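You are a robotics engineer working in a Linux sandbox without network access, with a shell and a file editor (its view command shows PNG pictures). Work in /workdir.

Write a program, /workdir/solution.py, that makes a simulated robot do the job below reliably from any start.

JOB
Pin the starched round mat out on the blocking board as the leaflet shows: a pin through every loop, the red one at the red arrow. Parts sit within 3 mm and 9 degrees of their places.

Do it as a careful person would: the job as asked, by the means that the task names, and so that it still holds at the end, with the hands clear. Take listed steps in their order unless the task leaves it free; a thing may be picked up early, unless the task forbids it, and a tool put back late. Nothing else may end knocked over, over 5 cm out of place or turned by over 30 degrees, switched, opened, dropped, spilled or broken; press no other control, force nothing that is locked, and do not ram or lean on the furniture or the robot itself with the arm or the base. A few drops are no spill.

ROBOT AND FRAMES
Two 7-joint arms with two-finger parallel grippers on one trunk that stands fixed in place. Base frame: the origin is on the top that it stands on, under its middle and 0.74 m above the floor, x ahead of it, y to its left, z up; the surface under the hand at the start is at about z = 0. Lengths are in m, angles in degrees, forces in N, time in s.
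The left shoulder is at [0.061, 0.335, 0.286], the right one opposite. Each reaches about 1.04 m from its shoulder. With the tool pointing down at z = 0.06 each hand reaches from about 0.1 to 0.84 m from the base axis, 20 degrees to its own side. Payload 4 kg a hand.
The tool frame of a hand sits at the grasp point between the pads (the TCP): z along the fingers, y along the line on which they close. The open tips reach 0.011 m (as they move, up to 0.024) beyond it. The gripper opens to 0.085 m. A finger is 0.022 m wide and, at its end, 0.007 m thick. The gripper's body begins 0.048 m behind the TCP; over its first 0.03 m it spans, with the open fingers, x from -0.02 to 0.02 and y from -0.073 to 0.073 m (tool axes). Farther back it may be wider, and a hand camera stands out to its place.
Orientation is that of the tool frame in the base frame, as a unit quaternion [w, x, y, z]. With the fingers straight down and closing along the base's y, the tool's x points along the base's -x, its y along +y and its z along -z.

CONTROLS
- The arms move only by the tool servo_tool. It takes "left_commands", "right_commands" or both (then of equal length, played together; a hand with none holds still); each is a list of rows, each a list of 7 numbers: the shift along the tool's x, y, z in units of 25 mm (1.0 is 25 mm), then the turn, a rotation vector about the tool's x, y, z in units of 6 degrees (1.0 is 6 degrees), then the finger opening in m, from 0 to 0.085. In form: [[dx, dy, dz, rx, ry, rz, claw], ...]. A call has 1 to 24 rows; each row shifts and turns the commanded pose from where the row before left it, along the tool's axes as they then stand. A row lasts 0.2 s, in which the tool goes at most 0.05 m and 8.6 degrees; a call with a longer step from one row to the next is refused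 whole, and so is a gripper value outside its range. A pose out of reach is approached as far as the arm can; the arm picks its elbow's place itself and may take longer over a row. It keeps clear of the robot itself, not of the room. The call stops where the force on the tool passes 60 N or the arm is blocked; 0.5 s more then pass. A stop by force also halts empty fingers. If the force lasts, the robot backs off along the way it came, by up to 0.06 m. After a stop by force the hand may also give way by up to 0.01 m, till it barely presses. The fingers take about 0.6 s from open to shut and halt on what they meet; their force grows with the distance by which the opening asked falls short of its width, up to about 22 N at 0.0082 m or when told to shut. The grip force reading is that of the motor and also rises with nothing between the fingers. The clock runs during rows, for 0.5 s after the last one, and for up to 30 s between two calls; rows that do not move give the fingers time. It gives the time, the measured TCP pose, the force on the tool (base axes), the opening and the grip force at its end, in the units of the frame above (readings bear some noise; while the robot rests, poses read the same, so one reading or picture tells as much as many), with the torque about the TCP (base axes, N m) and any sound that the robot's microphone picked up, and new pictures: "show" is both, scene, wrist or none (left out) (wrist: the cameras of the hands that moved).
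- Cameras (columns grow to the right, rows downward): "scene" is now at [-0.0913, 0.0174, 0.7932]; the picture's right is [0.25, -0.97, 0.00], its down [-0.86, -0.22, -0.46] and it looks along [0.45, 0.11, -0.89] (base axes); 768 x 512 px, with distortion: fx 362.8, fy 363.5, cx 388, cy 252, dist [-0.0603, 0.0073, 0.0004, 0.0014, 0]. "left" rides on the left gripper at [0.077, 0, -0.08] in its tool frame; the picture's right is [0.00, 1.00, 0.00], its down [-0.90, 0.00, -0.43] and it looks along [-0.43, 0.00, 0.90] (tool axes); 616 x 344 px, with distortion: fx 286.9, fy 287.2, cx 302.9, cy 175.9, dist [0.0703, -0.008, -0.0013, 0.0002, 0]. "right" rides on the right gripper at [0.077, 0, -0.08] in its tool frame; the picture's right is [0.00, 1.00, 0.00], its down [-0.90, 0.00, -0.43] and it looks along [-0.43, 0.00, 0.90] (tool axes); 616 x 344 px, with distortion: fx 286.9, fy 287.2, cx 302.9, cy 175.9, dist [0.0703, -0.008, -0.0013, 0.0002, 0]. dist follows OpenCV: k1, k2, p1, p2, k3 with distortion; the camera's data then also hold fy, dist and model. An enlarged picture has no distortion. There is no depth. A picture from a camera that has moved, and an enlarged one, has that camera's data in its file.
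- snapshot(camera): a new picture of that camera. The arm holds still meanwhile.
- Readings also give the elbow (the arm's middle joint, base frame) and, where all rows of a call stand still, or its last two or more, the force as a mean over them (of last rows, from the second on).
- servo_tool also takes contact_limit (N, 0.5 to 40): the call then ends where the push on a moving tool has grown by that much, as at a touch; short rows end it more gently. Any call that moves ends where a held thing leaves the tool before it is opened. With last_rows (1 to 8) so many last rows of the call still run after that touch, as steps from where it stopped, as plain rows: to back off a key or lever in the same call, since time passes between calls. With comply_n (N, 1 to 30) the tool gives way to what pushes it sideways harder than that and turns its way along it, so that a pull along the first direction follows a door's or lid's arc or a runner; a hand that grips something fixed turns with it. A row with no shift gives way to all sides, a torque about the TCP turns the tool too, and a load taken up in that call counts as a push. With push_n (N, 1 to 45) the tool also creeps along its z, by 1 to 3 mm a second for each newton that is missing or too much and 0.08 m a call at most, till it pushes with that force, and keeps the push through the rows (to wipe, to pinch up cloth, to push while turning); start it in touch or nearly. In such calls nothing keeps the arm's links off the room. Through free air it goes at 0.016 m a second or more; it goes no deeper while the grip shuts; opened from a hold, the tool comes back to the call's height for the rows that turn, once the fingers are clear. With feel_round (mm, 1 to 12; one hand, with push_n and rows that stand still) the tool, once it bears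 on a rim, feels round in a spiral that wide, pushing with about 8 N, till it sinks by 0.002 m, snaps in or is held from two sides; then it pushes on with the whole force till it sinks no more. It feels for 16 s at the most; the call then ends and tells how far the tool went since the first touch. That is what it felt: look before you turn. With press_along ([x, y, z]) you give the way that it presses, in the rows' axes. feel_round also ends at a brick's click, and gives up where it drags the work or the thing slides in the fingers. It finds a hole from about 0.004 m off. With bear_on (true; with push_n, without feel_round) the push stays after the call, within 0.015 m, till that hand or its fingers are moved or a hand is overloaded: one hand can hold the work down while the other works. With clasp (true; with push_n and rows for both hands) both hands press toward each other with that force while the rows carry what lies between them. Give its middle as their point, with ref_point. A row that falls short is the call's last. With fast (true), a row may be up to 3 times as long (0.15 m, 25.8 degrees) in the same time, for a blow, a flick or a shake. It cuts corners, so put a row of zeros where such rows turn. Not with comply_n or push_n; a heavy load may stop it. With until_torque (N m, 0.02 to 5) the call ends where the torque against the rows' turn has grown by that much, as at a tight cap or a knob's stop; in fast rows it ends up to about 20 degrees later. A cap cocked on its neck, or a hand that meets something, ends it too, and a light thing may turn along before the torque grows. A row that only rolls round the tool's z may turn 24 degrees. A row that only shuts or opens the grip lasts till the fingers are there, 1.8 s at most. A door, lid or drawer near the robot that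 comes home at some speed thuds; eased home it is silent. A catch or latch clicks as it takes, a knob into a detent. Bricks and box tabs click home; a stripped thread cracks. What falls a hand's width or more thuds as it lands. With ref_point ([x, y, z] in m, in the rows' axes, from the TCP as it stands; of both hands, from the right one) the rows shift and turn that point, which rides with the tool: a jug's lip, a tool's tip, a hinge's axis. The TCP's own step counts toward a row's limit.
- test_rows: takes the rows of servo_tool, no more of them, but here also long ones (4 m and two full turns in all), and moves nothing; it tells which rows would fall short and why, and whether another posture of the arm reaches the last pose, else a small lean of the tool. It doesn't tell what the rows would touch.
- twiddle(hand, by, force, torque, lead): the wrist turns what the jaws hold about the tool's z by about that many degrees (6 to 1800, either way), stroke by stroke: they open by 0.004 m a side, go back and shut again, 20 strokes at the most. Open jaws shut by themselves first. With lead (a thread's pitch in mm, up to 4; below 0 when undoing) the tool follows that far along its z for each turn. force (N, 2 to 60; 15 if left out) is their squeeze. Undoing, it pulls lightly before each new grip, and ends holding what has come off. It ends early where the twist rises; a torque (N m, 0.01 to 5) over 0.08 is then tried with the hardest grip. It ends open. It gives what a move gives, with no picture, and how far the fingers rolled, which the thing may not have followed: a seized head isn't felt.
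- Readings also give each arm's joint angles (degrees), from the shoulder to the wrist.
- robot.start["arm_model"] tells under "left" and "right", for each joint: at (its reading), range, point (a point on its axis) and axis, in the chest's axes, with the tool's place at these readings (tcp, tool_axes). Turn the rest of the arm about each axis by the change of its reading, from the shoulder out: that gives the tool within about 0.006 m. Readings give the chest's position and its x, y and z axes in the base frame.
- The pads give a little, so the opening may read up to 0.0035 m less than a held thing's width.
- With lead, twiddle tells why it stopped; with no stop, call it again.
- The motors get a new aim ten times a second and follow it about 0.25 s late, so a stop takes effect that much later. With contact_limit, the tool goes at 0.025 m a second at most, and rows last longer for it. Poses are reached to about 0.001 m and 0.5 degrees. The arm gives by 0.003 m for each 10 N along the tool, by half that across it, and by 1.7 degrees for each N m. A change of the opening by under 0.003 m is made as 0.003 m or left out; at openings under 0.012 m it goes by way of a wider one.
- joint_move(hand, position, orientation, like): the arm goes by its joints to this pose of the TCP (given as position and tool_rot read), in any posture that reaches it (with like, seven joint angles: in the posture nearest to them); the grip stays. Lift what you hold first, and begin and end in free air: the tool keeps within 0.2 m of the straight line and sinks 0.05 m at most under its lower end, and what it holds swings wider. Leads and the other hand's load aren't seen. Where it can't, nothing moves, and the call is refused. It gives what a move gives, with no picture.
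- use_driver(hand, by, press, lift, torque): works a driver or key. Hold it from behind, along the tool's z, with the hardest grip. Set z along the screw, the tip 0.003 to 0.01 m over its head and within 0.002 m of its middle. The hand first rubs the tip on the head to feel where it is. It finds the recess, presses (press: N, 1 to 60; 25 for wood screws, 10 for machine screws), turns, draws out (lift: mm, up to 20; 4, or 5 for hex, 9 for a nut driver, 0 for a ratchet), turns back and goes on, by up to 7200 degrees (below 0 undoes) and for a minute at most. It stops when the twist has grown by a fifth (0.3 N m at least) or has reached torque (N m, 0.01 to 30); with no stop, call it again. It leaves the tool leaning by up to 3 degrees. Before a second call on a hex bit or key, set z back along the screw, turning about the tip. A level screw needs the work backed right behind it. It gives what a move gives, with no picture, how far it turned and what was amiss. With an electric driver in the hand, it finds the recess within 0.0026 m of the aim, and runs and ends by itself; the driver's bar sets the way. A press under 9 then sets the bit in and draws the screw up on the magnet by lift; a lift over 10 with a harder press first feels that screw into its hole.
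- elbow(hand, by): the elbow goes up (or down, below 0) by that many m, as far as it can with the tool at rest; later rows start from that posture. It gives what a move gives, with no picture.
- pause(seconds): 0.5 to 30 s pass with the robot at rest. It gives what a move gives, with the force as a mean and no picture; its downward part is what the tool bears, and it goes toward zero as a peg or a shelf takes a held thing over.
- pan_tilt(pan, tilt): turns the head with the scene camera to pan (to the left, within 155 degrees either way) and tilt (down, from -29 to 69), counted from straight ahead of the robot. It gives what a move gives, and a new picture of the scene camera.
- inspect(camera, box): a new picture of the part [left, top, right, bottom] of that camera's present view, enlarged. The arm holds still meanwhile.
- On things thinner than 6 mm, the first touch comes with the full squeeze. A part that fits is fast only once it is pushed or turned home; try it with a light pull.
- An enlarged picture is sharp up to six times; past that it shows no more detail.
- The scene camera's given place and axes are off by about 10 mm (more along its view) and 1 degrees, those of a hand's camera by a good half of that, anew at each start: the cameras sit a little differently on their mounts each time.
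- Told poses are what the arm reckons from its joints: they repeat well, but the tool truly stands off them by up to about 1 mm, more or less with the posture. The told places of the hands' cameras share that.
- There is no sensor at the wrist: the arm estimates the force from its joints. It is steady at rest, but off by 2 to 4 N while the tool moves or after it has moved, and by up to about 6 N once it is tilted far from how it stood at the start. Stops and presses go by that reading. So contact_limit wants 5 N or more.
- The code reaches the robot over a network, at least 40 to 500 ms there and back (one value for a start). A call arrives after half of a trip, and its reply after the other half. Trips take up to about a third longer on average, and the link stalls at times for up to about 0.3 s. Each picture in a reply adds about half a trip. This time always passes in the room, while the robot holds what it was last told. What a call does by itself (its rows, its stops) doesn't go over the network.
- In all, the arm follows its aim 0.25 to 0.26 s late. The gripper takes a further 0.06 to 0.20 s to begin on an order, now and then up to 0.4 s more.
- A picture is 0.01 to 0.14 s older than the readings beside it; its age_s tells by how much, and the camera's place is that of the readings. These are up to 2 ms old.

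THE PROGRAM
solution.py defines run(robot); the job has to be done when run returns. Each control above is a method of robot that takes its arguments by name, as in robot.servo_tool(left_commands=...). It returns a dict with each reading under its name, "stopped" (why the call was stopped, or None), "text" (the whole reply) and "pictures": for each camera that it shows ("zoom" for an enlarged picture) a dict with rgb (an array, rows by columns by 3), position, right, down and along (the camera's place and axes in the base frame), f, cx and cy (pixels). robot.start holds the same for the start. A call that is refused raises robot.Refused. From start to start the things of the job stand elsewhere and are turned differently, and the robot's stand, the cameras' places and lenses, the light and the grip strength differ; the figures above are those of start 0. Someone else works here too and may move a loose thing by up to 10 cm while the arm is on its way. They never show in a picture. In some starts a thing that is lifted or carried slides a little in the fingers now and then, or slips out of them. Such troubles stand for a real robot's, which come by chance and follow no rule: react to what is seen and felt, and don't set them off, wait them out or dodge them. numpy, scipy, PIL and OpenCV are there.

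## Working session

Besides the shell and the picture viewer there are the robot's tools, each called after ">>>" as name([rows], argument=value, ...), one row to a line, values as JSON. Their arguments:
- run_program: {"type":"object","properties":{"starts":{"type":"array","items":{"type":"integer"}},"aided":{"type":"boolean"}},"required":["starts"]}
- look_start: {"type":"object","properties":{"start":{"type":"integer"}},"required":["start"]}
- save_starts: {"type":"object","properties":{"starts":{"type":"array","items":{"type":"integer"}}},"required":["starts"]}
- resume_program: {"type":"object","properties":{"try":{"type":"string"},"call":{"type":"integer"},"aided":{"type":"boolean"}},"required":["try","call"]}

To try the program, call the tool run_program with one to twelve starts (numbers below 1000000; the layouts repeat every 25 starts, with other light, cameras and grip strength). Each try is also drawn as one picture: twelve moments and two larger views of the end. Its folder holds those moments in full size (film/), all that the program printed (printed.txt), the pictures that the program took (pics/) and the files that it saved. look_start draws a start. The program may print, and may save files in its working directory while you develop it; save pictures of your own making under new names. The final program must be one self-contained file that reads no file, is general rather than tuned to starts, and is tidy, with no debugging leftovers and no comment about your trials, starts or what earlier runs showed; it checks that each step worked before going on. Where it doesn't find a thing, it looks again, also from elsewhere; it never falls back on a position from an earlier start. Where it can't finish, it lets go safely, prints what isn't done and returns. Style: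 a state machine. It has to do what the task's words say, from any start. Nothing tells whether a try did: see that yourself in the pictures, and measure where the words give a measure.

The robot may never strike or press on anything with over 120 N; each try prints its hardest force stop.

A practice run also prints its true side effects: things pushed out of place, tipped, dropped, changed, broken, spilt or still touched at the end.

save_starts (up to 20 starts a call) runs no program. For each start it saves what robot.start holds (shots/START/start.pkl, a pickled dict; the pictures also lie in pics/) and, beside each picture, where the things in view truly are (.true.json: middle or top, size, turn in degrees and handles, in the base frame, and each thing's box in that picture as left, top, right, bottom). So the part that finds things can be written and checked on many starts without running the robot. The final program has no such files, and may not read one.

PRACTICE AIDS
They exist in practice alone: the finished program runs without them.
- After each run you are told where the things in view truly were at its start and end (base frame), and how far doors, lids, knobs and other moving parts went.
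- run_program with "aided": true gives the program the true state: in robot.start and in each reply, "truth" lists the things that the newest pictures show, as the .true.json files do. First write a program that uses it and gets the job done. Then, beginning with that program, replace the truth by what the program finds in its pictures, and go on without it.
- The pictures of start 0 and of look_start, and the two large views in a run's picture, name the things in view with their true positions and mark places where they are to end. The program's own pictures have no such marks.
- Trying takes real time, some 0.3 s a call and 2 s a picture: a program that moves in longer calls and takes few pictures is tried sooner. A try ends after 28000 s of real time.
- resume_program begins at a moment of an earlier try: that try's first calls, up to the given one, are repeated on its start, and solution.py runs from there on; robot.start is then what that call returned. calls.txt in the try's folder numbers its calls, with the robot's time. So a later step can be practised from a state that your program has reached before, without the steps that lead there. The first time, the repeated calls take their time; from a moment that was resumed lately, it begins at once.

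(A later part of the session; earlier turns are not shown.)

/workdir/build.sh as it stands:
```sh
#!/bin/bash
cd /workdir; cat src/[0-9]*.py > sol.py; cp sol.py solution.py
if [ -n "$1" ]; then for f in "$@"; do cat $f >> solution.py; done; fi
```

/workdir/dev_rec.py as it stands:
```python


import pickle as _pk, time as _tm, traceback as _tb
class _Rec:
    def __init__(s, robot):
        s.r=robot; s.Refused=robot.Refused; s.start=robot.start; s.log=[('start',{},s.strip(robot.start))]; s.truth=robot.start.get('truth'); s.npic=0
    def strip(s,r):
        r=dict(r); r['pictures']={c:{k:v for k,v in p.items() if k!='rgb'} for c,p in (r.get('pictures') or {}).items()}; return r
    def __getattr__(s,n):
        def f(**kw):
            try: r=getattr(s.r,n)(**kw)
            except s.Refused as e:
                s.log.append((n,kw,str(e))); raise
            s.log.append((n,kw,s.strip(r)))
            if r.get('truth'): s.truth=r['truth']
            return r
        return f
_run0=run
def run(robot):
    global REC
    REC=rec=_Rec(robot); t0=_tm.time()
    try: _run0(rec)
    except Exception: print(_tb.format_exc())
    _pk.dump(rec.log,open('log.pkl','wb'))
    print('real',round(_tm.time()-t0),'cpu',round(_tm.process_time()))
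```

>>> run_program(starts=[112,113,114,115,116,117,118,119,120,121,122,123], aided=false)

```text
start 112: the program ran to its end; ended at 961 s after 470 calls; force stops 0; side effects: none; picture: runs/019_start112/film.png
truly, at the start (base frame, m): blocking board middle [0.376, 0.09, 0.01], turned -7.0 degrees; starched round mat middle [0.351, -0.149, 0.048], turned -59.0 degrees; red blocking pin middle [0.335, 0.354, 0.024], turned 90.0 degrees; blue blocking pin middle [0.469, 0.438, 0.007], turned -102.0 degrees; blue blocking pin middle [0.36, 0.298, 0.007], turned 144.0 degrees; blue blocking pin middle [0.421, 0.49, 0.007], turned -114.0 degrees; blue blocking pin middle [0.415, 0.356, 0.024], turned 90.0 degrees; blue blocking pin middle [0.528, 0.441, 0.007], turned -37.0 degrees; blue blocking pin middle [0.511, 0.321, 0.007], turned -20.0 degrees; blue blocking pin middle [0.225, 0.38, 0.007], turned 11.0 degrees; blue blocking pin middle [0.227, 0.31, 0.007], turned 66.0 degrees; pin block middle [0.375, 0.375, 0.01], turned -90.0 degrees; leaflet middle [0.643, 0.15, 0.133], turned -92.0 degrees
truly, at the end (base frame, m): blocking board middle [0.376, 0.09, 0.01], turned -7.0 degrees; starched round mat middle [0.377, 0.091, 0.022], turned -79.0 degrees; red blocking pin middle [0.39, 0.194, 0.026], turned 65.0 degrees; blue blocking pin middle [0.326, 0.182, 0.026], turned -145.0 degrees; blue blocking pin middle [0.364, -0.013, 0.026], turned -35.0 degrees; blue blocking pin middle [0.305, 0.015, 0.026], turned 144.0 degrees; blue blocking pin middle [0.274, 0.071, 0.026], turned 65.0 degrees; blue blocking pin middle [0.426, -0.001, 0.026], turned 110.0 degrees; blue blocking pin middle [0.282, 0.134, 0.026], turned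 -120.0 degrees; blue blocking pin middle [0.478, 0.11, 0.026], turned 90.0 degrees; blue blocking pin middle [0.471, 0.046, 0.026], turned -21.0 degrees; blue blocking pin middle [0.448, 0.166, 0.026], turned -77.0 degrees; wooden peg middle [0.345, -0.47, 0.058], turned 90.0 degrees; wooden peg middle [0.395, -0.47, 0.058], turned 90.0 degrees; wooden peg middle [0.345, -0.52, 0.058], turned 90.0 degrees; pin block middle [0.374, 0.373, 0.01], turned -90.0 degrees
Done: the mat is pinned out.

start 113: the program ran to its end; ended at 994 s after 519 calls; force stops 0; side effects: none; picture: runs/019_start113/film.png
truly, at the start (base frame, m): blocking board middle [0.369, 0.141, 0.01], turned -91.0 degrees; starched round mat middle [0.361, -0.118, 0.048], turned -106.0 degrees; red blocking pin middle [0.332, 0.307, 0.007], turned -4.0 degrees; blue blocking pin middle [0.375, 0.396, 0.024], turned 90.0 degrees; blue blocking pin middle [0.413, 0.315, 0.007], turned 106.0 degrees; blue blocking pin middle [0.434, 0.486, 0.007], turned 68.0 degrees; blue blocking pin middle [0.415, 0.356, 0.024], turned 90.0 degrees; blue blocking pin middle [0.575, 0.41, 0.007], turned -76.0 degrees; blue blocking pin middle [0.51, 0.321, 0.007], turned 73.0 degrees; blue blocking pin middle [0.228, 0.48, 0.007], turned -69.0 degrees; blue blocking pin middle [0.127, 0.242, 0.007], turned 100.0 degrees; blue blocking pin middle [0.322, 0.458, 0.007], turned -13.0 degrees; leaflet middle [0.639, 0.131, 0.133], turned -90.0 degrees; pin block middle [0.375, 0.375, 0.01], turned -90.0 degrees; drying stand middle [0.361, -0.118, 0.023], turned 63.0 degrees
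truly, at the end (base frame, m): blocking board middle [0.369, 0.141, 0.01], turned -91.0 degrees; starched round mat middle [0.369, 0.141, 0.022], turned -91.0 degrees; red blocking pin middle [0.473, 0.139, 0.026], turned 150.0 degrees; blue blocking pin middle [0.339, 0.24, 0.026], turned 90.0 degrees; blue blocking pin middle [0.265, 0.144, 0.026], turned -75.0 degrees; blue blocking pin middle [0.283, 0.081, 0.026], turned -75.0 degrees; blue blocking pin middle [0.403, 0.239, 0.026], turned 65.0 degrees; blue blocking pin middle [0.454, 0.2, 0.026], turned -170.0 degrees; blue blocking pin middle [0.334, 0.042, 0.026], turned -85.0 degrees; blue blocking pin middle [0.286, 0.203, 0.026], turned -115.0 degrees; blue blocking pin middle [0.399, 0.041, 0.026], turned -50.0 degrees; blue blocking pin middle [0.451, 0.078, 0.026], turned 165.0 degrees; wooden peg middle [0.345, -0.47, 0.058], turned 90.0 degrees; wooden peg middle [0.395, -0.47, 0.058], turned 90.0 degrees; wooden peg middle [0.345, -0.52, 0.058], turned 90.0 degrees; pin block middle [0.374, 0.376, 0.01], turned -89.0 degrees
grip_pin: the pin has moved
Done: the mat is pinned out.

start 114: the program ran to its end; ended at 991 s after 532 calls; force stops 0; side effects: none; picture: runs/019_start114/film.png
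truly, at the start (base frame, m): blocking board middle [0.361, 0.107, 0.01], turned -75.0 degrees; starched round mat middle [0.303, -0.167, 0.048], turned -98.0 degrees; red blocking pin middle [0.307, 0.294, 0.007], turned 102.0 degrees; blue blocking pin middle [0.273, 0.447, 0.007], turned -107.0 degrees; blue blocking pin middle [0.351, 0.339, 0.024], turned 99.0 degrees; blue blocking pin middle [0.536, 0.444, 0.007], turned 57.0 degrees; blue blocking pin middle [0.39, 0.346, 0.024], turned 99.0 degrees; blue blocking pin middle [0.496, 0.367, 0.007], turned 62.0 degrees; blue blocking pin middle [0.436, 0.298, 0.007], turned -9.0 degrees; blue blocking pin middle [0.192, 0.304, 0.007], turned -166.0 degrees; blue blocking pin middle [0.272, 0.327, 0.024], turned 99.0 degrees; blue blocking pin middle [0.382, 0.464, 0.007], turned -81.0 degrees; pin block middle [0.348, 0.359, 0.01], turned -81.0 degrees; leaflet middle [0.639, 0.167, 0.133], turned -91.0 degrees
truly, at the end (base frame, m): blocking board middle [0.361, 0.107, 0.01], turned -75.0 degrees; starched round mat middle [0.361, 0.106, 0.022], turned -111.0 degrees; red blocking pin middle [0.462, 0.133, 0.026], turned -5.0 degrees; blue blocking pin middle [0.264, 0.144, 0.026], turned -55.0 degrees; blue blocking pin middle [0.367, 0.21, 0.026], turned 81.0 degrees; blue blocking pin middle [0.458, 0.069, 0.026], turned 125.0 degrees; blue blocking pin middle [0.305, 0.194, 0.026], turned 71.0 degrees; blue blocking pin middle [0.427, 0.187, 0.026], turned 175.0 degrees; blue blocking pin middle [0.26, 0.08, 0.026], turned 163.0 degrees; blue blocking pin middle [0.417, 0.019, 0.026], turned -21.0 degrees; blue blocking pin middle [0.355, 0.003, 0.026], turned 151.0 degrees; blue blocking pin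 middle [0.296, 0.026, 0.026], turned 155.0 degrees; wooden peg middle [0.345, -0.47, 0.058], turned 90.0 degrees; wooden peg middle [0.395, -0.47, 0.058], turned 90.0 degrees; wooden peg middle [0.345, -0.52, 0.058], turned 90.0 degrees; pin block middle [0.347, 0.36, 0.01], turned -81.0 degrees
lay_pin: stopped in row 7 (left hand): the arm was blocked (upper arm on something outside); the commanded pose is now the measured one
lay_pin: stopped in row 3 (left hand): the arm was blocked (upper arm on something outside); the commanded pose is now the measured one
lay_pin: stopped in row 4 (left hand): the arm was blocked (upper arm on something outside); the commanded pose is now the measured one
Done: the mat is pinned out.

start 115: the program ran to its end; ended at 910 s after 522 calls; force stops 0; side effects: none; picture: runs/019_start115/film.png
truly, at the start (base frame, m): blocking board middle [0.354, 0.119, 0.01], turned -94.0 degrees; starched round mat middle [0.333, -0.126, 0.048], turned -68.0 degrees; red blocking pin middle [0.245, 0.308, 0.007], turned 10.0 degrees; blue blocking pin middle [0.375, 0.396, 0.024], turned 90.0 degrees; blue blocking pin middle [0.375, 0.354, 0.024], turned 90.0 degrees; blue blocking pin middle [0.486, 0.472, 0.007], turned 91.0 degrees; blue blocking pin middle [0.415, 0.356, 0.024], turned 90.0 degrees; blue blocking pin middle [0.542, 0.421, 0.007], turned -160.0 degrees; blue blocking pin middle [0.391, 0.312, 0.007], turned 95.0 degrees; blue blocking pin middle [0.307, 0.473, 0.007], turned -167.0 degrees; blue blocking pin middle [0.322, 0.294, 0.007], turned 151.0 degrees; blue blocking pin middle [0.395, 0.492, 0.007], turned -24.0 degrees; pin block middle [0.375, 0.375, 0.01], turned -90.0 degrees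; leaflet middle [0.631, 0.129, 0.133], turned -87.0 degrees
truly, at the end (base frame, m): blocking board middle [0.354, 0.119, 0.01], turned -94.0 degrees; starched round mat middle [0.353, 0.12, 0.022], turned -58.0 degrees; red blocking pin middle [0.457, 0.112, 0.026], turned 151.0 degrees; blue blocking pin middle [0.38, 0.017, 0.026], turned 39.0 degrees; blue blocking pin middle [0.315, 0.022, 0.026], turned 35.0 degrees; blue blocking pin middle [0.434, 0.053, 0.026], turned 105.0 degrees; blue blocking pin middle [0.328, 0.219, 0.026], turned 90.0 degrees; blue blocking pin middle [0.442, 0.175, 0.026], turned -5.0 degrees; blue blocking pin middle [0.392, 0.215, 0.026], turned -155.0 degrees; blue blocking pin middle [0.266, 0.063, 0.026], turned 165.0 degrees; blue blocking pin middle [0.249, 0.126, 0.026], turned -75.0 degrees; blue blocking pin middle [0.273, 0.185, 0.026], turned -115.0 degrees; wooden peg middle [0.345, -0.47, 0.058], turned 90.0 degrees; wooden peg middle [0.395, -0.47, 0.058], turned 90.0 degrees; wooden peg middle [0.345, -0.52, 0.058], turned 90.0 degrees; pin block middle [0.373, 0.373, 0.01], turned -90.0 degrees
Done: the mat is pinned out.

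start 116: the program ran to its end; ended at 1070 s after 564 calls; force stops 0; side effects: none; picture: runs/019_start116/film.png
truly, at the start (base frame, m): blocking board middle [0.374, 0.225, 0.01], turned -91.0 degrees; starched round mat middle [0.377, -0.037, 0.048], turned -98.0 degrees; red blocking pin middle [0.335, 0.454, 0.024], turned 90.0 degrees; blue blocking pin middle [0.375, 0.496, 0.024], turned 90.0 degrees; blue blocking pin middle [0.339, 0.396, 0.007], turned -129.0 degrees; blue blocking pin middle [0.389, 0.545, 0.007], turned 127.0 degrees; blue blocking pin middle [0.415, 0.456, 0.024], turned 90.0 degrees; blue blocking pin middle [0.512, 0.486, 0.007], turned 70.0 degrees; blue blocking pin middle [0.422, 0.391, 0.007], turned 73.0 degrees; blue blocking pin middle [0.256, 0.599, 0.007], turned 170.0 degrees; blue blocking pin middle [0.142, 0.372, 0.007], turned 9.0 degrees; blue blocking pin middle [0.24, 0.476, 0.007], turned 176.0 degrees; drying stand middle [0.377, -0.037, 0.023], turned 71.0 degrees; pin block middle [0.375, 0.475, 0.01], turned -90.0 degrees; leaflet middle [0.626, 0.266, 0.133], turned -92.0 degrees
truly, at the end (base frame, m): blocking board middle [0.374, 0.225, 0.01], turned -91.0 degrees; starched round mat middle [0.374, 0.227, 0.022], turned -92.0 degrees; red blocking pin middle [0.478, 0.223, 0.026], turned 31.0 degrees; blue blocking pin middle [0.404, 0.126, 0.026], turned 36.0 degrees; blue blocking pin middle [0.409, 0.323, 0.026], turned -155.0 degrees; blue blocking pin middle [0.291, 0.289, 0.026], turned -45.0 degrees; blue blocking pin middle [0.34, 0.127, 0.026], turned 41.0 degrees; blue blocking pin middle [0.288, 0.167, 0.026], turned 15.0 degrees; blue blocking pin middle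 [0.27, 0.228, 0.026], turned -55.0 degrees; blue blocking pin middle [0.457, 0.163, 0.026], turned -34.0 degrees; blue blocking pin middle [0.344, 0.325, 0.026], turned -109.0 degrees; blue blocking pin middle [0.459, 0.285, 0.026], turned 176.0 degrees; wooden peg middle [0.345, -0.37, 0.058], turned 90.0 degrees; wooden peg middle [0.345, -0.42, 0.058], turned 90.0 degrees; wooden peg middle [0.395, -0.37, 0.058], turned 90.0 degrees; wooden peg middle [0.395, -0.42, 0.058], turned 90.0 degrees
Done: the mat is pinned out.

start 117: the program ran to its end; ended at 913 s after 525 calls; force stops 0; side effects: none; picture: runs/019_start117/film.png
truly, at the start (base frame, m): blocking board middle [0.377, 0.097, 0.01], turned 6.0 degrees; starched round mat middle [0.293, -0.158, 0.048], turned -85.0 degrees; red blocking pin middle [0.199, 0.256, 0.007], turned 155.0 degrees; blue blocking pin middle [0.375, 0.396, 0.024], turned 90.0 degrees; blue blocking pin middle [0.374, 0.282, 0.007], turned 71.0 degrees; blue blocking pin middle [0.425, 0.426, 0.007], turned 101.0 degrees; blue blocking pin middle [0.435, 0.29, 0.007], turned 73.0 degrees; blue blocking pin middle [0.552, 0.361, 0.007], turned -26.0 degrees; blue blocking pin middle [0.499, 0.304, 0.007], turned 132.0 degrees; blue blocking pin middle [0.278, 0.476, 0.007], turned 48.0 degrees; blue blocking pin middle [0.276, 0.275, 0.007], turned 91.0 degrees; blue blocking pin middle [0.228, 0.313, 0.007], turned -59.0 degrees; pin block middle [0.375, 0.375, 0.01], turned -90.0 degrees; leaflet middle [0.641, 0.111, 0.133], turned -91.0 degrees
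truly, at the end (base frame, m): blocking board middle [0.377, 0.097, 0.01], turned 6.0 degrees; starched round mat middle [0.377, 0.098, 0.022], turned -102.0 degrees; red blocking pin middle [0.366, 0.201, 0.026], turned -165.0 degrees; blue blocking pin middle [0.308, 0.175, 0.026], turned 70.0 degrees; blue blocking pin middle [0.388, -0.006, 0.026], turned -39.0 degrees; blue blocking pin middle [0.325, 0.007, 0.026], turned -8.0 degrees; blue blocking pin middle [0.478, 0.076, 0.026], turned 165.0 degrees; blue blocking pin middle [0.447, 0.02, 0.026], turned 154.0 degrees; blue blocking pin middle [0.282, 0.055, 0.026], turned -105.0 degrees; blue blocking pin middle [0.429, 0.188, 0.026], turned 150.0 degrees; blue blocking pin middle [0.275, 0.119, 0.026], turned -90.0 degrees; blue blocking pin middle [0.471, 0.14, 0.026], turned 165.0 degrees; wooden peg middle [0.345, -0.47, 0.058], turned 90.0 degrees; wooden peg middle [0.395, -0.47, 0.058], turned 90.0 degrees; wooden peg middle [0.345, -0.52, 0.058], turned 90.0 degrees; pin block middle [0.375, 0.376, 0.01], turned -90.0 degrees
Done: the mat is pinned out.

start 118: the program ran to its end; ended at 785 s after 451 calls; force stops 0; side effects: none; picture: runs/019_start118/film.png
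truly, at the start (base frame, m): blocking board middle [0.359, 0.119, 0.01], turned -99.0 degrees; starched round mat middle [0.346, -0.176, 0.048], turned -64.0 degrees; red blocking pin middle [0.335, 0.354, 0.024], turned 90.0 degrees; blue blocking pin middle [0.403, 0.453, 0.007], turned 158.0 degrees; blue blocking pin middle [0.358, 0.304, 0.007], turned -24.0 degrees; blue blocking pin middle [0.494, 0.446, 0.007], turned 83.0 degrees; blue blocking pin middle [0.416, 0.307, 0.007], turned 137.0 degrees; blue blocking pin middle [0.455, 0.396, 0.024], turned 90.0 degrees; blue blocking pin middle [0.455, 0.354, 0.024], turned 90.0 degrees; blue blocking pin middle [0.322, 0.497, 0.007], turned 10.0 degrees; blue blocking pin middle [0.171, 0.307, 0.007], turned 115.0 degrees; blue blocking pin middle [0.335, 0.396, 0.024], turned 90.0 degrees; leaflet middle [0.641, 0.173, 0.133], turned -88.0 degrees; pin block middle [0.375, 0.375, 0.01], turned -90.0 degrees
truly, at the end (base frame, m): blocking board middle [0.359, 0.119, 0.01], turned -99.0 degrees; starched round mat middle [0.359, 0.12, 0.022], turned -64.0 degrees; red blocking pin middle [0.461, 0.102, 0.026], turned 55.0 degrees; blue blocking pin middle [0.266, 0.073, 0.026], turned 104.0 degrees; blue blocking pin middle [0.256, 0.137, 0.026], turned 160.0 degrees; blue blocking pin middle [0.286, 0.194, 0.026], turned -145.0 degrees; blue blocking pin middle [0.407, 0.212, 0.026], turned 155.0 degrees; blue blocking pin middle [0.452, 0.165, 0.026], turned 62.0 degrees; blue blocking pin middle [0.311, 0.027, 0.026], turned 38.0 degrees; blue blocking pin middle [0.432, 0.045, 0.026], turned 120.0 degrees; blue blocking pin middle [0.343, 0.222, 0.026], turned -90.0 degrees; blue blocking pin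 middle [0.375, 0.016, 0.026], turned 30.0 degrees; wooden peg middle [0.345, -0.47, 0.058], turned 90.0 degrees; wooden peg middle [0.395, -0.47, 0.058], turned 90.0 degrees; wooden peg middle [0.345, -0.52, 0.058], turned 90.0 degrees; pin block middle [0.374, 0.374, 0.01], turned -90.0 degrees
Done: the mat is pinned out.

start 119: the program ran to its end; ended at 932 s after 477 calls; force stops 0; side effects: none; picture: runs/019_start119/film.png
truly, at the start (base frame, m): blocking board middle [0.372, 0.146, 0.01], turned -90.0 degrees; starched round mat middle [0.291, -0.165, 0.048], turned -90.0 degrees; red blocking pin middle [0.335, 0.354, 0.024], turned 90.0 degrees; blue blocking pin middle [0.465, 0.471, 0.007], turned -176.0 degrees; blue blocking pin middle [0.375, 0.354, 0.024], turned 90.0 degrees; blue blocking pin middle [0.389, 0.459, 0.007], turned -122.0 degrees; blue blocking pin middle [0.415, 0.356, 0.024], turned 90.0 degrees; blue blocking pin middle [0.455, 0.396, 0.024], turned 90.0 degrees; blue blocking pin middle [0.435, 0.31, 0.007], turned 38.0 degrees; blue blocking pin middle [0.198, 0.432, 0.007], turned 140.0 degrees; blue blocking pin middle [0.115, 0.268, 0.007], turned 85.0 degrees; blue blocking pin middle [0.335, 0.396, 0.024], turned 90.0 degrees; pin block middle [0.375, 0.375, 0.01], turned -90.0 degrees; leaflet middle [0.636, 0.141, 0.133], turned -92.0 degrees
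truly, at the end (base frame, m): blocking board middle [0.372, 0.146, 0.01], turned -90.0 degrees; starched round mat middle [0.372, 0.147, 0.022], turned -90.0 degrees; red blocking pin middle [0.477, 0.145, 0.026], turned 55.0 degrees; blue blocking pin middle [0.456, 0.084, 0.026], turned -5.0 degrees; blue blocking pin middle [0.405, 0.245, 0.026], turned 75.0 degrees; blue blocking pin middle [0.287, 0.085, 0.026], turned -15.0 degrees; blue blocking pin middle [0.339, 0.047, 0.026], turned 40.0 degrees; blue blocking pin middle [0.403, 0.047, 0.026], turned 40.0 degrees; blue blocking pin middle [0.269, 0.146, 0.026], turned -105.0 degrees; blue blocking pin middle [0.288, 0.207, 0.026], turned 65.0 degrees; blue blocking pin middle [0.456, 0.207, 0.026], turned -169.0 degrees; blue blocking pin middle [0.34, 0.245, 0.026], turned 60.0 degrees; wooden peg middle [0.345, -0.47, 0.058], turned 90.0 degrees; wooden peg middle [0.395, -0.47, 0.058], turned 90.0 degrees; wooden peg middle [0.345, -0.52, 0.058], turned 90.0 degrees; pin block middle [0.372, 0.372, 0.01], turned -90.0 degrees
lay_pin: stopped in row 6 (left hand): the held thing left the tool; the commanded pose is now the measured one
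Done: the mat is pinned out.

start 120: the program ran to its end; ended at 1017 s after 580 calls; force stops 0; side effects: none; picture: runs/019_start120/film.png
truly, at the start (base frame, m): blocking board middle [0.328, 0.361, 0.01], turned -88.0 degrees; starched round mat middle [0.327, 0.12, 0.048], turned -95.0 degrees; red blocking pin middle [0.285, 0.604, 0.024], turned 90.0 degrees; blue blocking pin middle [0.272, 0.71, 0.007], turned -125.0 degrees; blue blocking pin middle [0.234, 0.528, 0.007], turned -79.0 degrees; blue blocking pin middle [0.44, 0.71, 0.007], turned 11.0 degrees; blue blocking pin middle [0.365, 0.606, 0.024], turned 90.0 degrees; blue blocking pin middle [0.473, 0.651, 0.007], turned 144.0 degrees; blue blocking pin middle [0.447, 0.55, 0.007], turned 68.0 degrees; blue blocking pin middle [0.075, 0.612, 0.007], turned -164.0 degrees; blue blocking pin middle [0.285, 0.646, 0.024], turned 90.0 degrees; wooden peg middle [0.345, -0.22, 0.058], turned 90.0 degrees; leaflet middle [0.589, 0.4, 0.133], turned -90.0 degrees; wooden peg middle [0.295, -0.22, 0.058], turned 90.0 degrees; pin block middle [0.325, 0.625, 0.01], turned -90.0 degrees; steel spindle middle [0.4, -0.245, 0.059], turned 90.0 degrees
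truly, at the end (base frame, m): blocking board middle [0.328, 0.361, 0.01], turned -88.0 degrees; starched round mat middle [0.328, 0.362, 0.022], turned -88.0 degrees; red blocking pin middle [0.432, 0.365, 0.026], turned 40.0 degrees; blue blocking pin middle [0.246, 0.297, 0.026], turned -105.0 degrees; blue blocking pin middle [0.224, 0.358, 0.026], turned -75.0 degrees; blue blocking pin middle [0.41, 0.425, 0.026], turned -161.0 degrees; blue blocking pin middle [0.299, 0.261, 0.026], turned 96.0 degrees; blue blocking pin middle [0.363, 0.263, 0.026], turned -25.0 degrees; blue blocking pin middle [0.356, 0.462, 0.026], turned -145.0 degrees; blue blocking pin middle [0.241, 0.419, 0.026], turned -125.0 degrees; blue blocking pin middle [0.414, 0.303, 0.026], turned 95.0 degrees; blue blocking pin middle [0.293, 0.459, 0.026], turned 125.0 degrees; wooden peg middle [0.295, -0.27, 0.058], turned 90.0 degrees; wooden peg middle [0.345, -0.27, 0.058], turned 90.0 degrees; wooden peg middle [0.295, -0.22, 0.058], turned 90.0 degrees; wooden peg middle [0.345, -0.22, 0.058], turned 90.0 degrees
grip_pin: the pin has moved
grip_pin: the pin has moved
Done: the mat is pinned out.

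start 121: the program ran to its end; ended at 1056 s after 477 calls; force stops 0; side effects: none; picture: runs/019_start121/film.png
truly, at the start (base frame, m): blocking board middle [0.343, 0.352, 0.01], turned -82.0 degrees; starched round mat middle [0.364, 0.061, 0.048], turned -87.0 degrees; red blocking pin middle [0.336, 0.55, 0.024], turned 89.0 degrees; blue blocking pin middle [0.325, 0.696, 0.007], turned -24.0 degrees; blue blocking pin middle [0.376, 0.549, 0.024], turned 89.0 degrees; blue blocking pin middle [0.416, 0.59, 0.024], turned 89.0 degrees; blue blocking pin middle [0.416, 0.55, 0.024], turned 89.0 degrees; blue blocking pin middle [0.482, 0.652, 0.007], turned -70.0 degrees; blue blocking pin middle [0.502, 0.539, 0.007], turned -100.0 degrees; blue blocking pin middle [0.174, 0.601, 0.007], turned -155.0 degrees; blue blocking pin middle [0.231, 0.607, 0.007], turned -134.0 degrees; blue blocking pin middle [0.38, 0.681, 0.007], turned -78.0 degrees; pin block middle [0.376, 0.57, 0.01], turned -91.0 degrees; leaflet middle [0.618, 0.386, 0.133], turned -90.0 degrees; wooden peg middle [0.395, -0.27, 0.058], turned 90.0 degrees; wooden peg middle [0.345, -0.27, 0.058], turned 90.0 degrees
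truly, at the end (base frame, m): blocking board middle [0.343, 0.352, 0.01], turned -82.0 degrees; starched round mat middle [0.342, 0.353, 0.022], turned -82.0 degrees; red blocking pin middle [0.446, 0.367, 0.026], turned 65.0 degrees; blue blocking pin middle [0.434, 0.303, 0.026], turned 5.0 degrees; blue blocking pin middle [0.24, 0.337, 0.026], turned 119.0 degrees; blue blocking pin middle [0.324, 0.249, 0.026], turned 103.0 degrees; blue blocking pin middle [0.361, 0.455, 0.026], turned 116.0 degrees; blue blocking pin middle [0.268, 0.28, 0.026], turned -50.0 degrees; blue blocking pin middle [0.297, 0.446, 0.026], turned 116.0 degrees; blue blocking pin middle [0.417, 0.424, 0.026], turned -174.0 degrees; blue blocking pin middle [0.388, 0.259, 0.026], turned -165.0 degrees; blue blocking pin middle [0.251, 0.401, 0.026], turned -38.0 degrees; wooden peg middle [0.345, -0.32, 0.058], turned 90.0 degrees; wooden peg middle [0.345, -0.27, 0.058], turned 90.0 degrees; wooden peg middle [0.395, -0.32, 0.058], turned 90.0 degrees; wooden peg middle [0.395, -0.27, 0.058], turned 90.0 degrees
Done: the mat is pinned out.

start 122: the program ran to its end; ended at 1105 s after 538 calls; force stops 0; side effects: none; picture: runs/019_start122/film.png
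truly, at the start (base frame, m): blocking board middle [0.369, 0.115, 0.01], turned -81.0 degrees; starched round mat middle [0.306, -0.108, 0.048], turned -80.0 degrees; red blocking pin middle [0.335, 0.354, 0.024], turned 90.0 degrees; blue blocking pin middle [0.396, 0.474, 0.007], turned 100.0 degrees; blue blocking pin middle [0.375, 0.354, 0.024], turned 90.0 degrees; blue blocking pin middle [0.521, 0.442, 0.007], turned -112.0 degrees; blue blocking pin middle [0.415, 0.356, 0.024], turned 90.0 degrees; blue blocking pin middle [0.458, 0.451, 0.007], turned 111.0 degrees; blue blocking pin middle [0.526, 0.378, 0.007], turned -33.0 degrees; blue blocking pin middle [0.2, 0.315, 0.007], turned 174.0 degrees; blue blocking pin middle [0.283, 0.302, 0.007], turned -94.0 degrees; blue blocking pin middle [0.31, 0.459, 0.007], turned 14.0 degrees; pin block middle [0.375, 0.375, 0.01], turned -90.0 degrees; leaflet middle [0.646, 0.133, 0.133], turned -90.0 degrees
truly, at the end (base frame, m): blocking board middle [0.369, 0.115, 0.01], turned -81.0 degrees; starched round mat middle [0.369, 0.115, 0.022], turned -81.0 degrees; red blocking pin middle [0.472, 0.131, 0.026], turned 65.0 degrees; blue blocking pin middle [0.461, 0.067, 0.026], turned 146.0 degrees; blue blocking pin middle [0.385, 0.217, 0.026], turned 76.0 degrees; blue blocking pin middle [0.276, 0.162, 0.026], turned -175.0 degrees; blue blocking pin middle [0.352, 0.012, 0.026], turned 41.0 degrees; blue blocking pin middle [0.295, 0.042, 0.026], turned 155.0 degrees; blue blocking pin middle [0.416, 0.023, 0.026], turned -10.0 degrees; blue blocking pin middle [0.321, 0.208, 0.026], turned 165.0 degrees; blue blocking pin middle [0.266, 0.099, 0.026], turned 165.0 degrees; blue blocking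 pin middle [0.443, 0.189, 0.026], turned 140.0 degrees; wooden peg middle [0.345, -0.47, 0.058], turned 90.0 degrees; wooden peg middle [0.395, -0.47, 0.058], turned 90.0 degrees; wooden peg middle [0.345, -0.52, 0.058], turned 90.0 degrees; pin block middle [0.375, 0.374, 0.01], turned -90.0 degrees
lay_pin: there is no room to lay the pin down
lay_pin: there is no room to lay the pin down
lay_pin: there is no room to lay the pin down
set_pin: stopped in row 11 (left hand): the held thing left the tool; the commanded pose is now the measured one
Done: the mat is pinned out.

start 123: the program ran to its end; ended at 984 s after 520 calls; force stops 0; side effects: none; picture: runs/019_start123/film.png
truly, at the start (base frame, m): blocking board middle [0.396, 0.12, 0.01], turned -90.0 degrees; starched round mat middle [0.327, -0.125, 0.048], turned -72.0 degrees; red blocking pin middle [0.335, 0.354, 0.024], turned 90.0 degrees; blue blocking pin middle [0.385, 0.44, 0.007], turned -142.0 degrees; blue blocking pin middle [0.461, 0.291, 0.007], turned 79.0 degrees; blue blocking pin middle [0.453, 0.447, 0.007], turned 48.0 degrees; blue blocking pin middle [0.415, 0.356, 0.024], turned 90.0 degrees; blue blocking pin middle [0.612, 0.454, 0.007], turned -42.0 degrees; blue blocking pin middle [0.492, 0.367, 0.007], turned 10.0 degrees; blue blocking pin middle [0.226, 0.467, 0.007], turned 25.0 degrees; blue blocking pin middle [0.295, 0.354, 0.024], turned 90.0 degrees; blue blocking pin middle [0.297, 0.472, 0.007], turned 160.0 degrees; pin block middle [0.375, 0.375, 0.01], turned -90.0 degrees; drying stand middle [0.327, -0.125, 0.023], turned 97.0 degrees; leaflet middle [0.639, 0.15, 0.133], turned -90.0 degrees
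truly, at the end (base frame, m): blocking board middle [0.396, 0.12, 0.01], turned -90.0 degrees; starched round mat middle [0.397, 0.12, 0.022], turned -90.0 degrees; red blocking pin middle [0.501, 0.12, 0.026], turned 45.0 degrees; blue blocking pin middle [0.48, 0.181, 0.026], turned -156.0 degrees; blue blocking pin middle [0.292, 0.119, 0.026], turned -125.0 degrees; blue blocking pin middle [0.429, 0.02, 0.026], turned -35.0 degrees; blue blocking pin middle [0.429, 0.218, 0.026], turned 71.0 degrees; blue blocking pin middle [0.481, 0.059, 0.026], turned 125.0 degrees; blue blocking pin middle [0.363, 0.218, 0.026], turned 145.0 degrees; blue blocking pin middle [0.312, 0.181, 0.026], turned 169.0 degrees; blue blocking pin middle [0.365, 0.02, 0.026], turned 45.0 degrees; blue blocking pin middle [0.312, 0.058, 0.026], turned -63.0 degrees; wooden peg middle [0.345, -0.47, 0.058], turned 90.0 degrees; wooden peg middle [0.395, -0.47, 0.058], turned 90.0 degrees; wooden peg middle [0.345, -0.52, 0.058], turned 90.0 degrees; pin block middle [0.374, 0.373, 0.01], turned -90.0 degrees
Done: the mat is pinned out.
```

```bash
cd /workdir && cat src/20_kinematics.py; ls runs/019_start114 runs/019_start114/film; head -5 runs/019_start114/calls.txt; grep -n -i -B6 -A6 "block" runs/019_start114/calls.txt | cut -c1-260 | head -80
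```

```text
# ---------------------------------------------------------------- the robot's shape

def finger_points(opening):
    """Points on the outline of the two finger pads, in the tool frame."""
    inner = opening / 2
    return np.array([(x, side * y, z) for side in (-1, 1)
                     for x in np.linspace(-FINGER_HALF, FINGER_HALF, 4)
                     for y in (inner, inner + 0.007)
                     for z in (FINGER_TIP, 0.014, 0.0)])


def hand_spheres(opening):
    """Spheres (x, y, z, radius) that cover the hand behind its pads, in the tool frame."""
    inner = opening / 2
    spheres = [(0, 0, z, 0.044) for z in (-0.115, -0.145, -0.175, -0.205, -0.235)]
    spheres += [(0, 0, -0.27, 0.05), (0, 0, -0.065, 0.025), (0.082, 0, -0.102, 0.024)]
    for side in (-1, 1):
        spheres += [(0, side * (inner + 0.007), z, 0.0075) for z in (0.011, 0.002, -0.008)]
        spheres += [(0, side * (inner + 0.014), -0.03, 0.02),
                    (0, side * (0.03 + 0.55 * inner), -0.05, 0.021),
                    (0, side * (0.047 + 0.2 * inner), -0.072, 0.018),
                    (-0.044, side * 0.008, -0.096, 0.015), (-0.044, side * 0.008, -0.114, 0.015),
                    (0.058, side * 0.025, -0.155, 0.028)]
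    return np.array(spheres)


class Kinematics:
    """One arm's joint geometry, brought to the base frame and to all joints at zero."""

    def __init__(self, model, chest):
        self.limits = np.array(model["range"], float)
        self.axes = unit(np.array(model["axis"]) @ chest[:3, :3].T)
        self.points = apply(chest, model["point"])
        self.tool_at_zero = chest @ pose(np.array(model["tool_axes"]).T, model["tcp"])
        links = self.links(-np.array(model["at"]))
        self.axes = np.array([link[:3, :3] @ axis for link, axis in zip(links, self.axes)])
        self.points = np.array([apply(link, point) for link, point in zip(links, self.points)])
        self.tool_at_zero = links[-1] @ self.tool_at_zero
        self.shoulder = self.points[1]

    def links(self, joints):
        """How each of the seven links is displaced at these joint angles."""
        angles = np.radians(joints)
        steps = np.tile(np.eye(4), angles.shape + (1, 1))
        turns = Rotation.from_rotvec((angles[..., None] * self.axes).reshape(-1, 3))
        steps[..., :3, :3] = turns.as_matrix().reshape(angles.shape + (3, 3))
        steps[..., :3, 3] = self.points - (steps[..., :3, :3] @ self.points[..., None])[..., 0]
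        for i in range(1, 7):
            steps[..., i, :, :] = steps[..., i - 1, :, :] @ steps[..., i, :, :]
        return steps

    def joint_places(self, links):
        return (links[..., :3, :3] @ self.points[..., None])[..., 0] + links[..., :3, 3]

    def tool(self, joints):
        return self.links(joints)[..., 6, :, :] @ self.tool_at_zero

    def limb_points(self, joints):
        """Points along the middle of the upper arm and the forearm."""
        places = self.joint_places(self.links(joints))
        share = np.linspace(0, 1, 8)[1:, None]
        return np.concatenate([places[..., [a], :] * (1 - share) + places[..., [b], :] * share
                               for a, b in ((1, 3), (3, 5))], -2)

    def spheres(self, joints, opening):
        """Spheres that cover the whole arm from its foot to its fingers."""
        foot = [(*self.points[0, :2], z, 0.05) for z in np.linspace(0.02, self.shoulder[2], 8)]
        limbs = np.c_[self.limb_points(joints), np.full(14, 0.06)]
        pads = finger_points(opening)
        hand = np.r_[hand_spheres(opening), np.c_[pads, np.full(len(pads), 0.003)]]
        return np.r_[foot, limbs, np.c_[apply(self.tool(joints), hand[:, :3]), hand[:, 3]]]

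    def margin(self, joints):
        """Degrees left to the nearest joint limit."""
        return np.minimum(joints - self.limits[:, 0], self.limits[:, 1] - joints).min(-1)

    def refine(self, joints, target, steps=5):
        """Pulls rows of joint angles onto a tool pose; also tells which rows got there."""
        joints = np.array(joints, float)
        for _ in range(steps):
            links = self.links(joints)
            tool = links[:, 6] @ self.tool_at_zero
            swing = Rotation.from_matrix(target[:3, :3] @ tool[:, :3, :3].transpose(0, 2, 1))
            error = np.c_[target[:3, 3] - tool[:, :3, 3], 0.3 * swing.as_rotvec()]
            axes = (links[..., :3, :3] @ self.axes[..., None])[..., 0]
            levers = tool[:, None, :3, 3] - self.joint_places(links)
            effect = np.concatenate([np.cross(axes, levers), 0.3 * axes], -1)
            normal = effect.transpose(0, 2, 1) @ effect + 1e-4 * np.eye(6)
            joints += np.degrees(effect @ np.linalg.solve(normal, error[..., None]))[..., 0]
        return joints, length(error) < 0.001

    def postures(self, target):
        """Joint angles with the elbow up that reach a tool pose."""
        upper, fore = length(self.points[[3, 5]] - self.points[[1, 3]])
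        wrist = apply(target @ inverse(self.tool_at_zero), self.points[5]) - self.shoulder
        cosine = (wrist @ wrist - upper ** 2 - fore ** 2) / (2 * upper * fore)
        reach, seeds = np.hypot(*wrist[:2]), []
        bend = np.arccos(np.clip(cosine, -1, 1))
        for twist in np.radians([0, -30, 30, -60, 60]):
            ahead, aside = fore * np.sin(bend) * np.cos(twist), fore * np.sin(bend) * np.sin(twist)
            if not -0.85 < cosine < 0.97 or abs(aside) > 0.95 * reach:
                continue
            pan = np.arctan2(wrist[1], wrist[0]) - np.arcsin(aside / reach)
            lift = (np.arctan2(np.sqrt(reach ** 2 - aside ** 2), wrist[2])
                    - np.arctan2(ahead, upper + fore * cosine))
            forearm = (Rotation.from_euler("ZYZ", [pan, lift, twist])
                       * Rotation.from_euler("Y", bend)).as_matrix()
            rest = forearm.T @ target[:3, :3] @ self.tool_at_zero[:3, :3].T
            roll, spin = np.arctan2(rest[1, 2], rest[0, 2]), np.arctan2(rest[2, 1], -rest[2, 0])
            nod = np.arccos(np.clip(rest[2, 2], -1, 1))
            seeds += [(pan, lift, twist, bend, roll, nod, spin),
                      (pan, lift, twist, bend, roll + np.pi, -nod, spin + np.pi)]
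        if not seeds:
            return np.zeros((0, 7))
        senses = np.sign(self.axes[np.arange(7), [2, 1, 2, 1, 2, 1, 2]])
        joints, reached = self.refine(wrap(np.degrees(seeds)) * senses, target)
        return joints[reached & (self.margin(joints) > 3)]


runs/019_start114:
calls.txt
film
film.png
pics
printed.txt
solution.py

runs/019_start114/film:
00_0s.png
01_38s.png
02_70s.png
03_111s.png
04_162s.png
05_226s.png
06_316s.png
07_436s.png
08_613s.png
09_718s.png
10_848s.png
11_991s.png
1 0.5 s inspect
2 4.8 s joint_move
3 7.9 s joint_move
4 10.7 s joint_move
5 13.7 s joint_move
```

View /workdir/runs/019_start114/film.png

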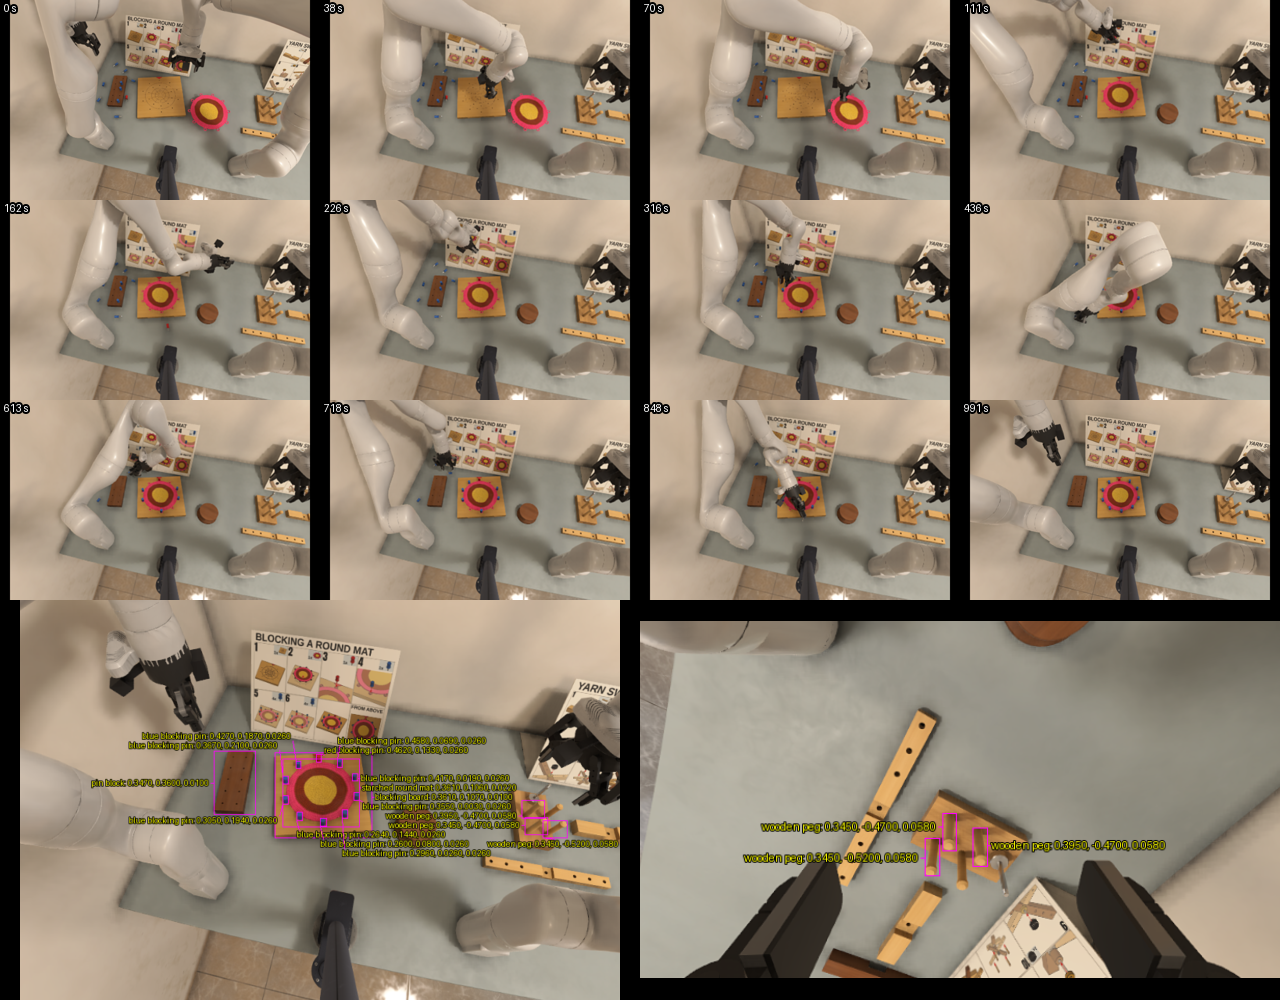

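```bash
cd /workdir && cp solution.py solution_019.py && python - <<'EOF'
L=[l.split() for l in open('runs/019_start114/calls.txt')]
t=0;out=''
for l in L:
    d=float(l[1])-t;t=float(l[1])
    k={'inspect':'I','snapshot':'P','joint_move':'j','servo_tool':'s'}.get(l[3],l[3])
    out+=(f"\n[{l[0]} t={t}] {k} " if k in 'IP' else f"{k}{d:.1f} ")+' '.join(l[4:])
print(out)
EOF
```

```text
[1 t=0.5] I j4.3 j3.1 j2.8 j3.0 j2.9 j2.9 
[8 t=19.6] I j2.2 j2.1 
[11 t=24.0] I j2.8 
[13 t=26.9] I j2.8 j2.7 j2.6 
[17 t=35.1] I j2.9 j2.9 j2.8 j2.9 
[22 t=46.7] I j3.8 j2.5 
[25 t=53.1] I 
[26 t=53.5] P j2.0 
[28 t=55.6] I 
[29 t=56.1] I j3.0 j2.7 j2.7 
[33 t=64.6] I s2.0 j3.1 j2.5 
[37 t=72.3] P s0.9 s1.8 s1.2 s1.6 s1.4 s5.3 
[44 t=84.6] I s1.9 
[46 t=86.6] P s1.5 s1.6 s2.4 j2.3 
[51 t=94.5] I j2.5 
[53 t=97.1] I 
[54 t=97.5] I j2.1 
[56 t=99.7] P j3.0 
[58 t=102.8] I s2.0 j3.1 j2.6 j2.6 j2.9 j2.7 j1.9 
[66 t=120.7] I s1.6 s0.8 s1.8 s1.3 s1.4 s1.4 s3.5 s5.5 s1.7 s1.2 s1.0 s2.1 s1.4 s2.4 
[81 t=147.9] I s1.5 j3.8 j3.0 j2.9 j2.9 j3.0 j2.9 j2.9 
[90 t=170.9] I s1.0 s1.8 s1.2 s1.6 s1.6 s2.3 s2.0 j1.7 s2.0 s2.0 j1.5 s0.8 
[103 t=190.5] I s1.5 s1.0 
[106 t=193.1] I s1.0 s3.0 s1.6 s2.5 
[111 t=201.2] I j3.1 j2.4 j2.3 j2.5 j2.5 j2.4 
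[118 t=216.6] I j2.5 
[120 t=219.2] I j4.2 j2.7 j3.1 j2.9 j2.8 j1.0 
[127 t=236.0] I s0.9 s1.8 s1.2 s1.8 s1.6 s2.3 s1.7 j1.5 s1.8 s1.8 j1.5 s1.8 s0.8 
[141 t=256.6] I s1.5 s1.0 
[144 t=259.2] I s1.0 s3.0 s1.7 s2.3 
[149 t=267.4] I j3.4 j2.9 j2.9 j3.1 
[154 t=279.8] I j5.3 j2.8 j2.7 j2.7 
[159 t=293.4] I s1.3 s0.8 s1.9 s1.2 s1.6 s1.4 s3.2 
[167 t=304.9] I s1.5 s1.0 
[170 t=307.5] I s1.0 s3.4 s1.7 s2.3 
[175 t=316.1] I j3.0 j2.7 j2.8 j2.7 
[180 t=327.4] I j5.5 j2.7 j2.7 j2.8 
[185 t=341.2] I s1.3 s0.8 s1.8 s1.2 s1.6 s1.5 s1.2 s4.2 s4.2 
[195 t=359.1] I s1.6 s1.0 
[198 t=361.8] I s1.0 s3.5 s1.6 s2.4 
[203 t=370.4] I j2.7 j2.4 j2.3 
[207 t=377.9] I j5.6 j2.7 j2.7 j2.7 
[212 t=391.7] I s1.4 s0.8 s1.8 s1.2 s1.4 s1.4 s4.5 
[220 t=404.3] I s1.5 s1.0 
[223 t=406.9] I s1.1 s3.4 s1.6 s2.4 
[228 t=415.5] I j1.4 j2.7 j2.8 j2.8 j2.8 
[234 t=428.1] I j4.0 
[236 t=432.2] I s1.3 s0.9 s1.7 s1.3 s1.4 s1.6 s7.5 s5.4 s2.6 j4.1 s4.2 j2.2 s5.5 s3.3 s1.1 s2.0 s1.8 s2.4 
[255 t=482.6] I s1.5 j12.6 j2.9 j2.7 j2.7 j2.5 j2.6 j2.5 j1.1 
[265 t=513.8] I s1.3 s0.8 s1.8 s1.3 s1.4 s1.4 s2.5 s2.2 s2.2 s2.2 s1.0 
[277 t=532.0] I s1.5 s1.0 
[280 t=534.6] I s1.0 s3.4 s1.5 s2.4 
[285 t=543.0] I j1.3 j2.6 j2.5 j2.6 j2.5 j1.0 
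[292 t=555.6] I j3.4 j2.1 
[295 t=561.2] I s1.4 s0.8 s1.8 s1.2 s1.4 s1.6 s1.8 s1.6 s1.0 s2.0 s1.4 s2.5 
[308 t=579.8] I s1.5 j6.0 j2.8 j2.9 j2.8 j3.0 j2.8 j2.9 j2.4 j2.3 j1.0 
[320 t=610.3] I s0.9 s1.8 s1.2 s1.8 s1.5 s2.2 s2.0 j1.6 s1.8 s2.0 j1.5 s2.0 
[333 t=630.7] I s1.5 s1.0 
[336 t=633.3] I s1.0 s3.0 s1.4 s2.4 
[341 t=641.2] I j1.2 j2.9 j2.9 j2.9 j2.9 j2.9 
[348 t=657.0] I j4.9 j3.1 j3.0 j3.0 
[353 t=671.1] I s1.7 s0.8 s1.8 s1.2 s1.6 s1.4 s2.1 s2.2 s2.2 j1.7 s2.2 s2.2 j1.5 s2.2 s1.9 s1.2 s1.2 s2.1 s1.2 s2.4 s1.2 s1.0 s1.4 j1.2 s1.1 s2.0 s1.4 s2.4 
[382 t=717.7] I s1.8 j2.2 j2.6 j2.6 j2.7 j1.3 
[389 t=731.0] I s0.9 s1.8 s1.2 s1.6 s1.4 s2.8 s2.4 j1.5 s2.2 s2.2 j1.4 s0.8 
[402 t=751.3] I s1.4 s1.0 
[405 t=753.9] I s0.9 s3.2 s1.5 s2.4 
[410 t=762.0] I j3.1 j2.7 j2.8 j2.8 j2.1 
[416 t=775.6] I j4.1 j3.0 j3.0 j3.1 
[421 t=788.9] I s1.3 s0.8 s1.9 s1.2 s1.4 s1.6 s7.7 s5.4 s1.4 s1.4 s1.0 s2.0 s1.4 s2.5 
[436 t=820.0] I s1.4 j2.4 j2.6 j2.6 j2.6 j2.5 j1.8 
[444 t=836.0] I s0.9 s1.8 s1.2 s1.6 s1.4 s2.5 s2.2 s2.2 s2.2 
[454 t=852.2] I s1.5 s1.0 
[457 t=854.8] I s1.0 s3.0 s1.4 s2.4 
[462 t=862.7] I j2.1 j2.4 j2.4 j2.5 j2.7 j2.8 j2.8 j2.7 j2.2 j2.2 
[473 t=887.6] I j4.5 j2.7 j2.5 j2.6 j2.6 j2.8 j2.3 j2.9 
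[482 t=910.6] I s1.3 s0.8 s1.8 s1.2 s1.6 s1.6 s1.3 s2.2 s1.0 s2.0 s1.6 s2.5 
[495 t=929.6] I s1.4 j3.2 j1.9 j1.0 
[500 t=937.2] I s0.9 s1.9 s1.4 s1.6 s1.4 s2.4 s2.2 j1.7 s2.2 s2.4 j1.5 s2.2 
[513 t=959.1] I s1.5 s1.0 
[516 t=961.7] I s1.0 s2.4 s1.0 
[520 t=966.2] I s1.0 s3.0 s1.4 s2.4 
[525 t=974.1] I j3.3 j3.0 j2.9 j2.9 
[530 t=986.3] I j2.2 j2.0 
```

```bash
cd /workdir && ./build.sh dev_rec.py dev_trace.py
```

```text
(no output)
```

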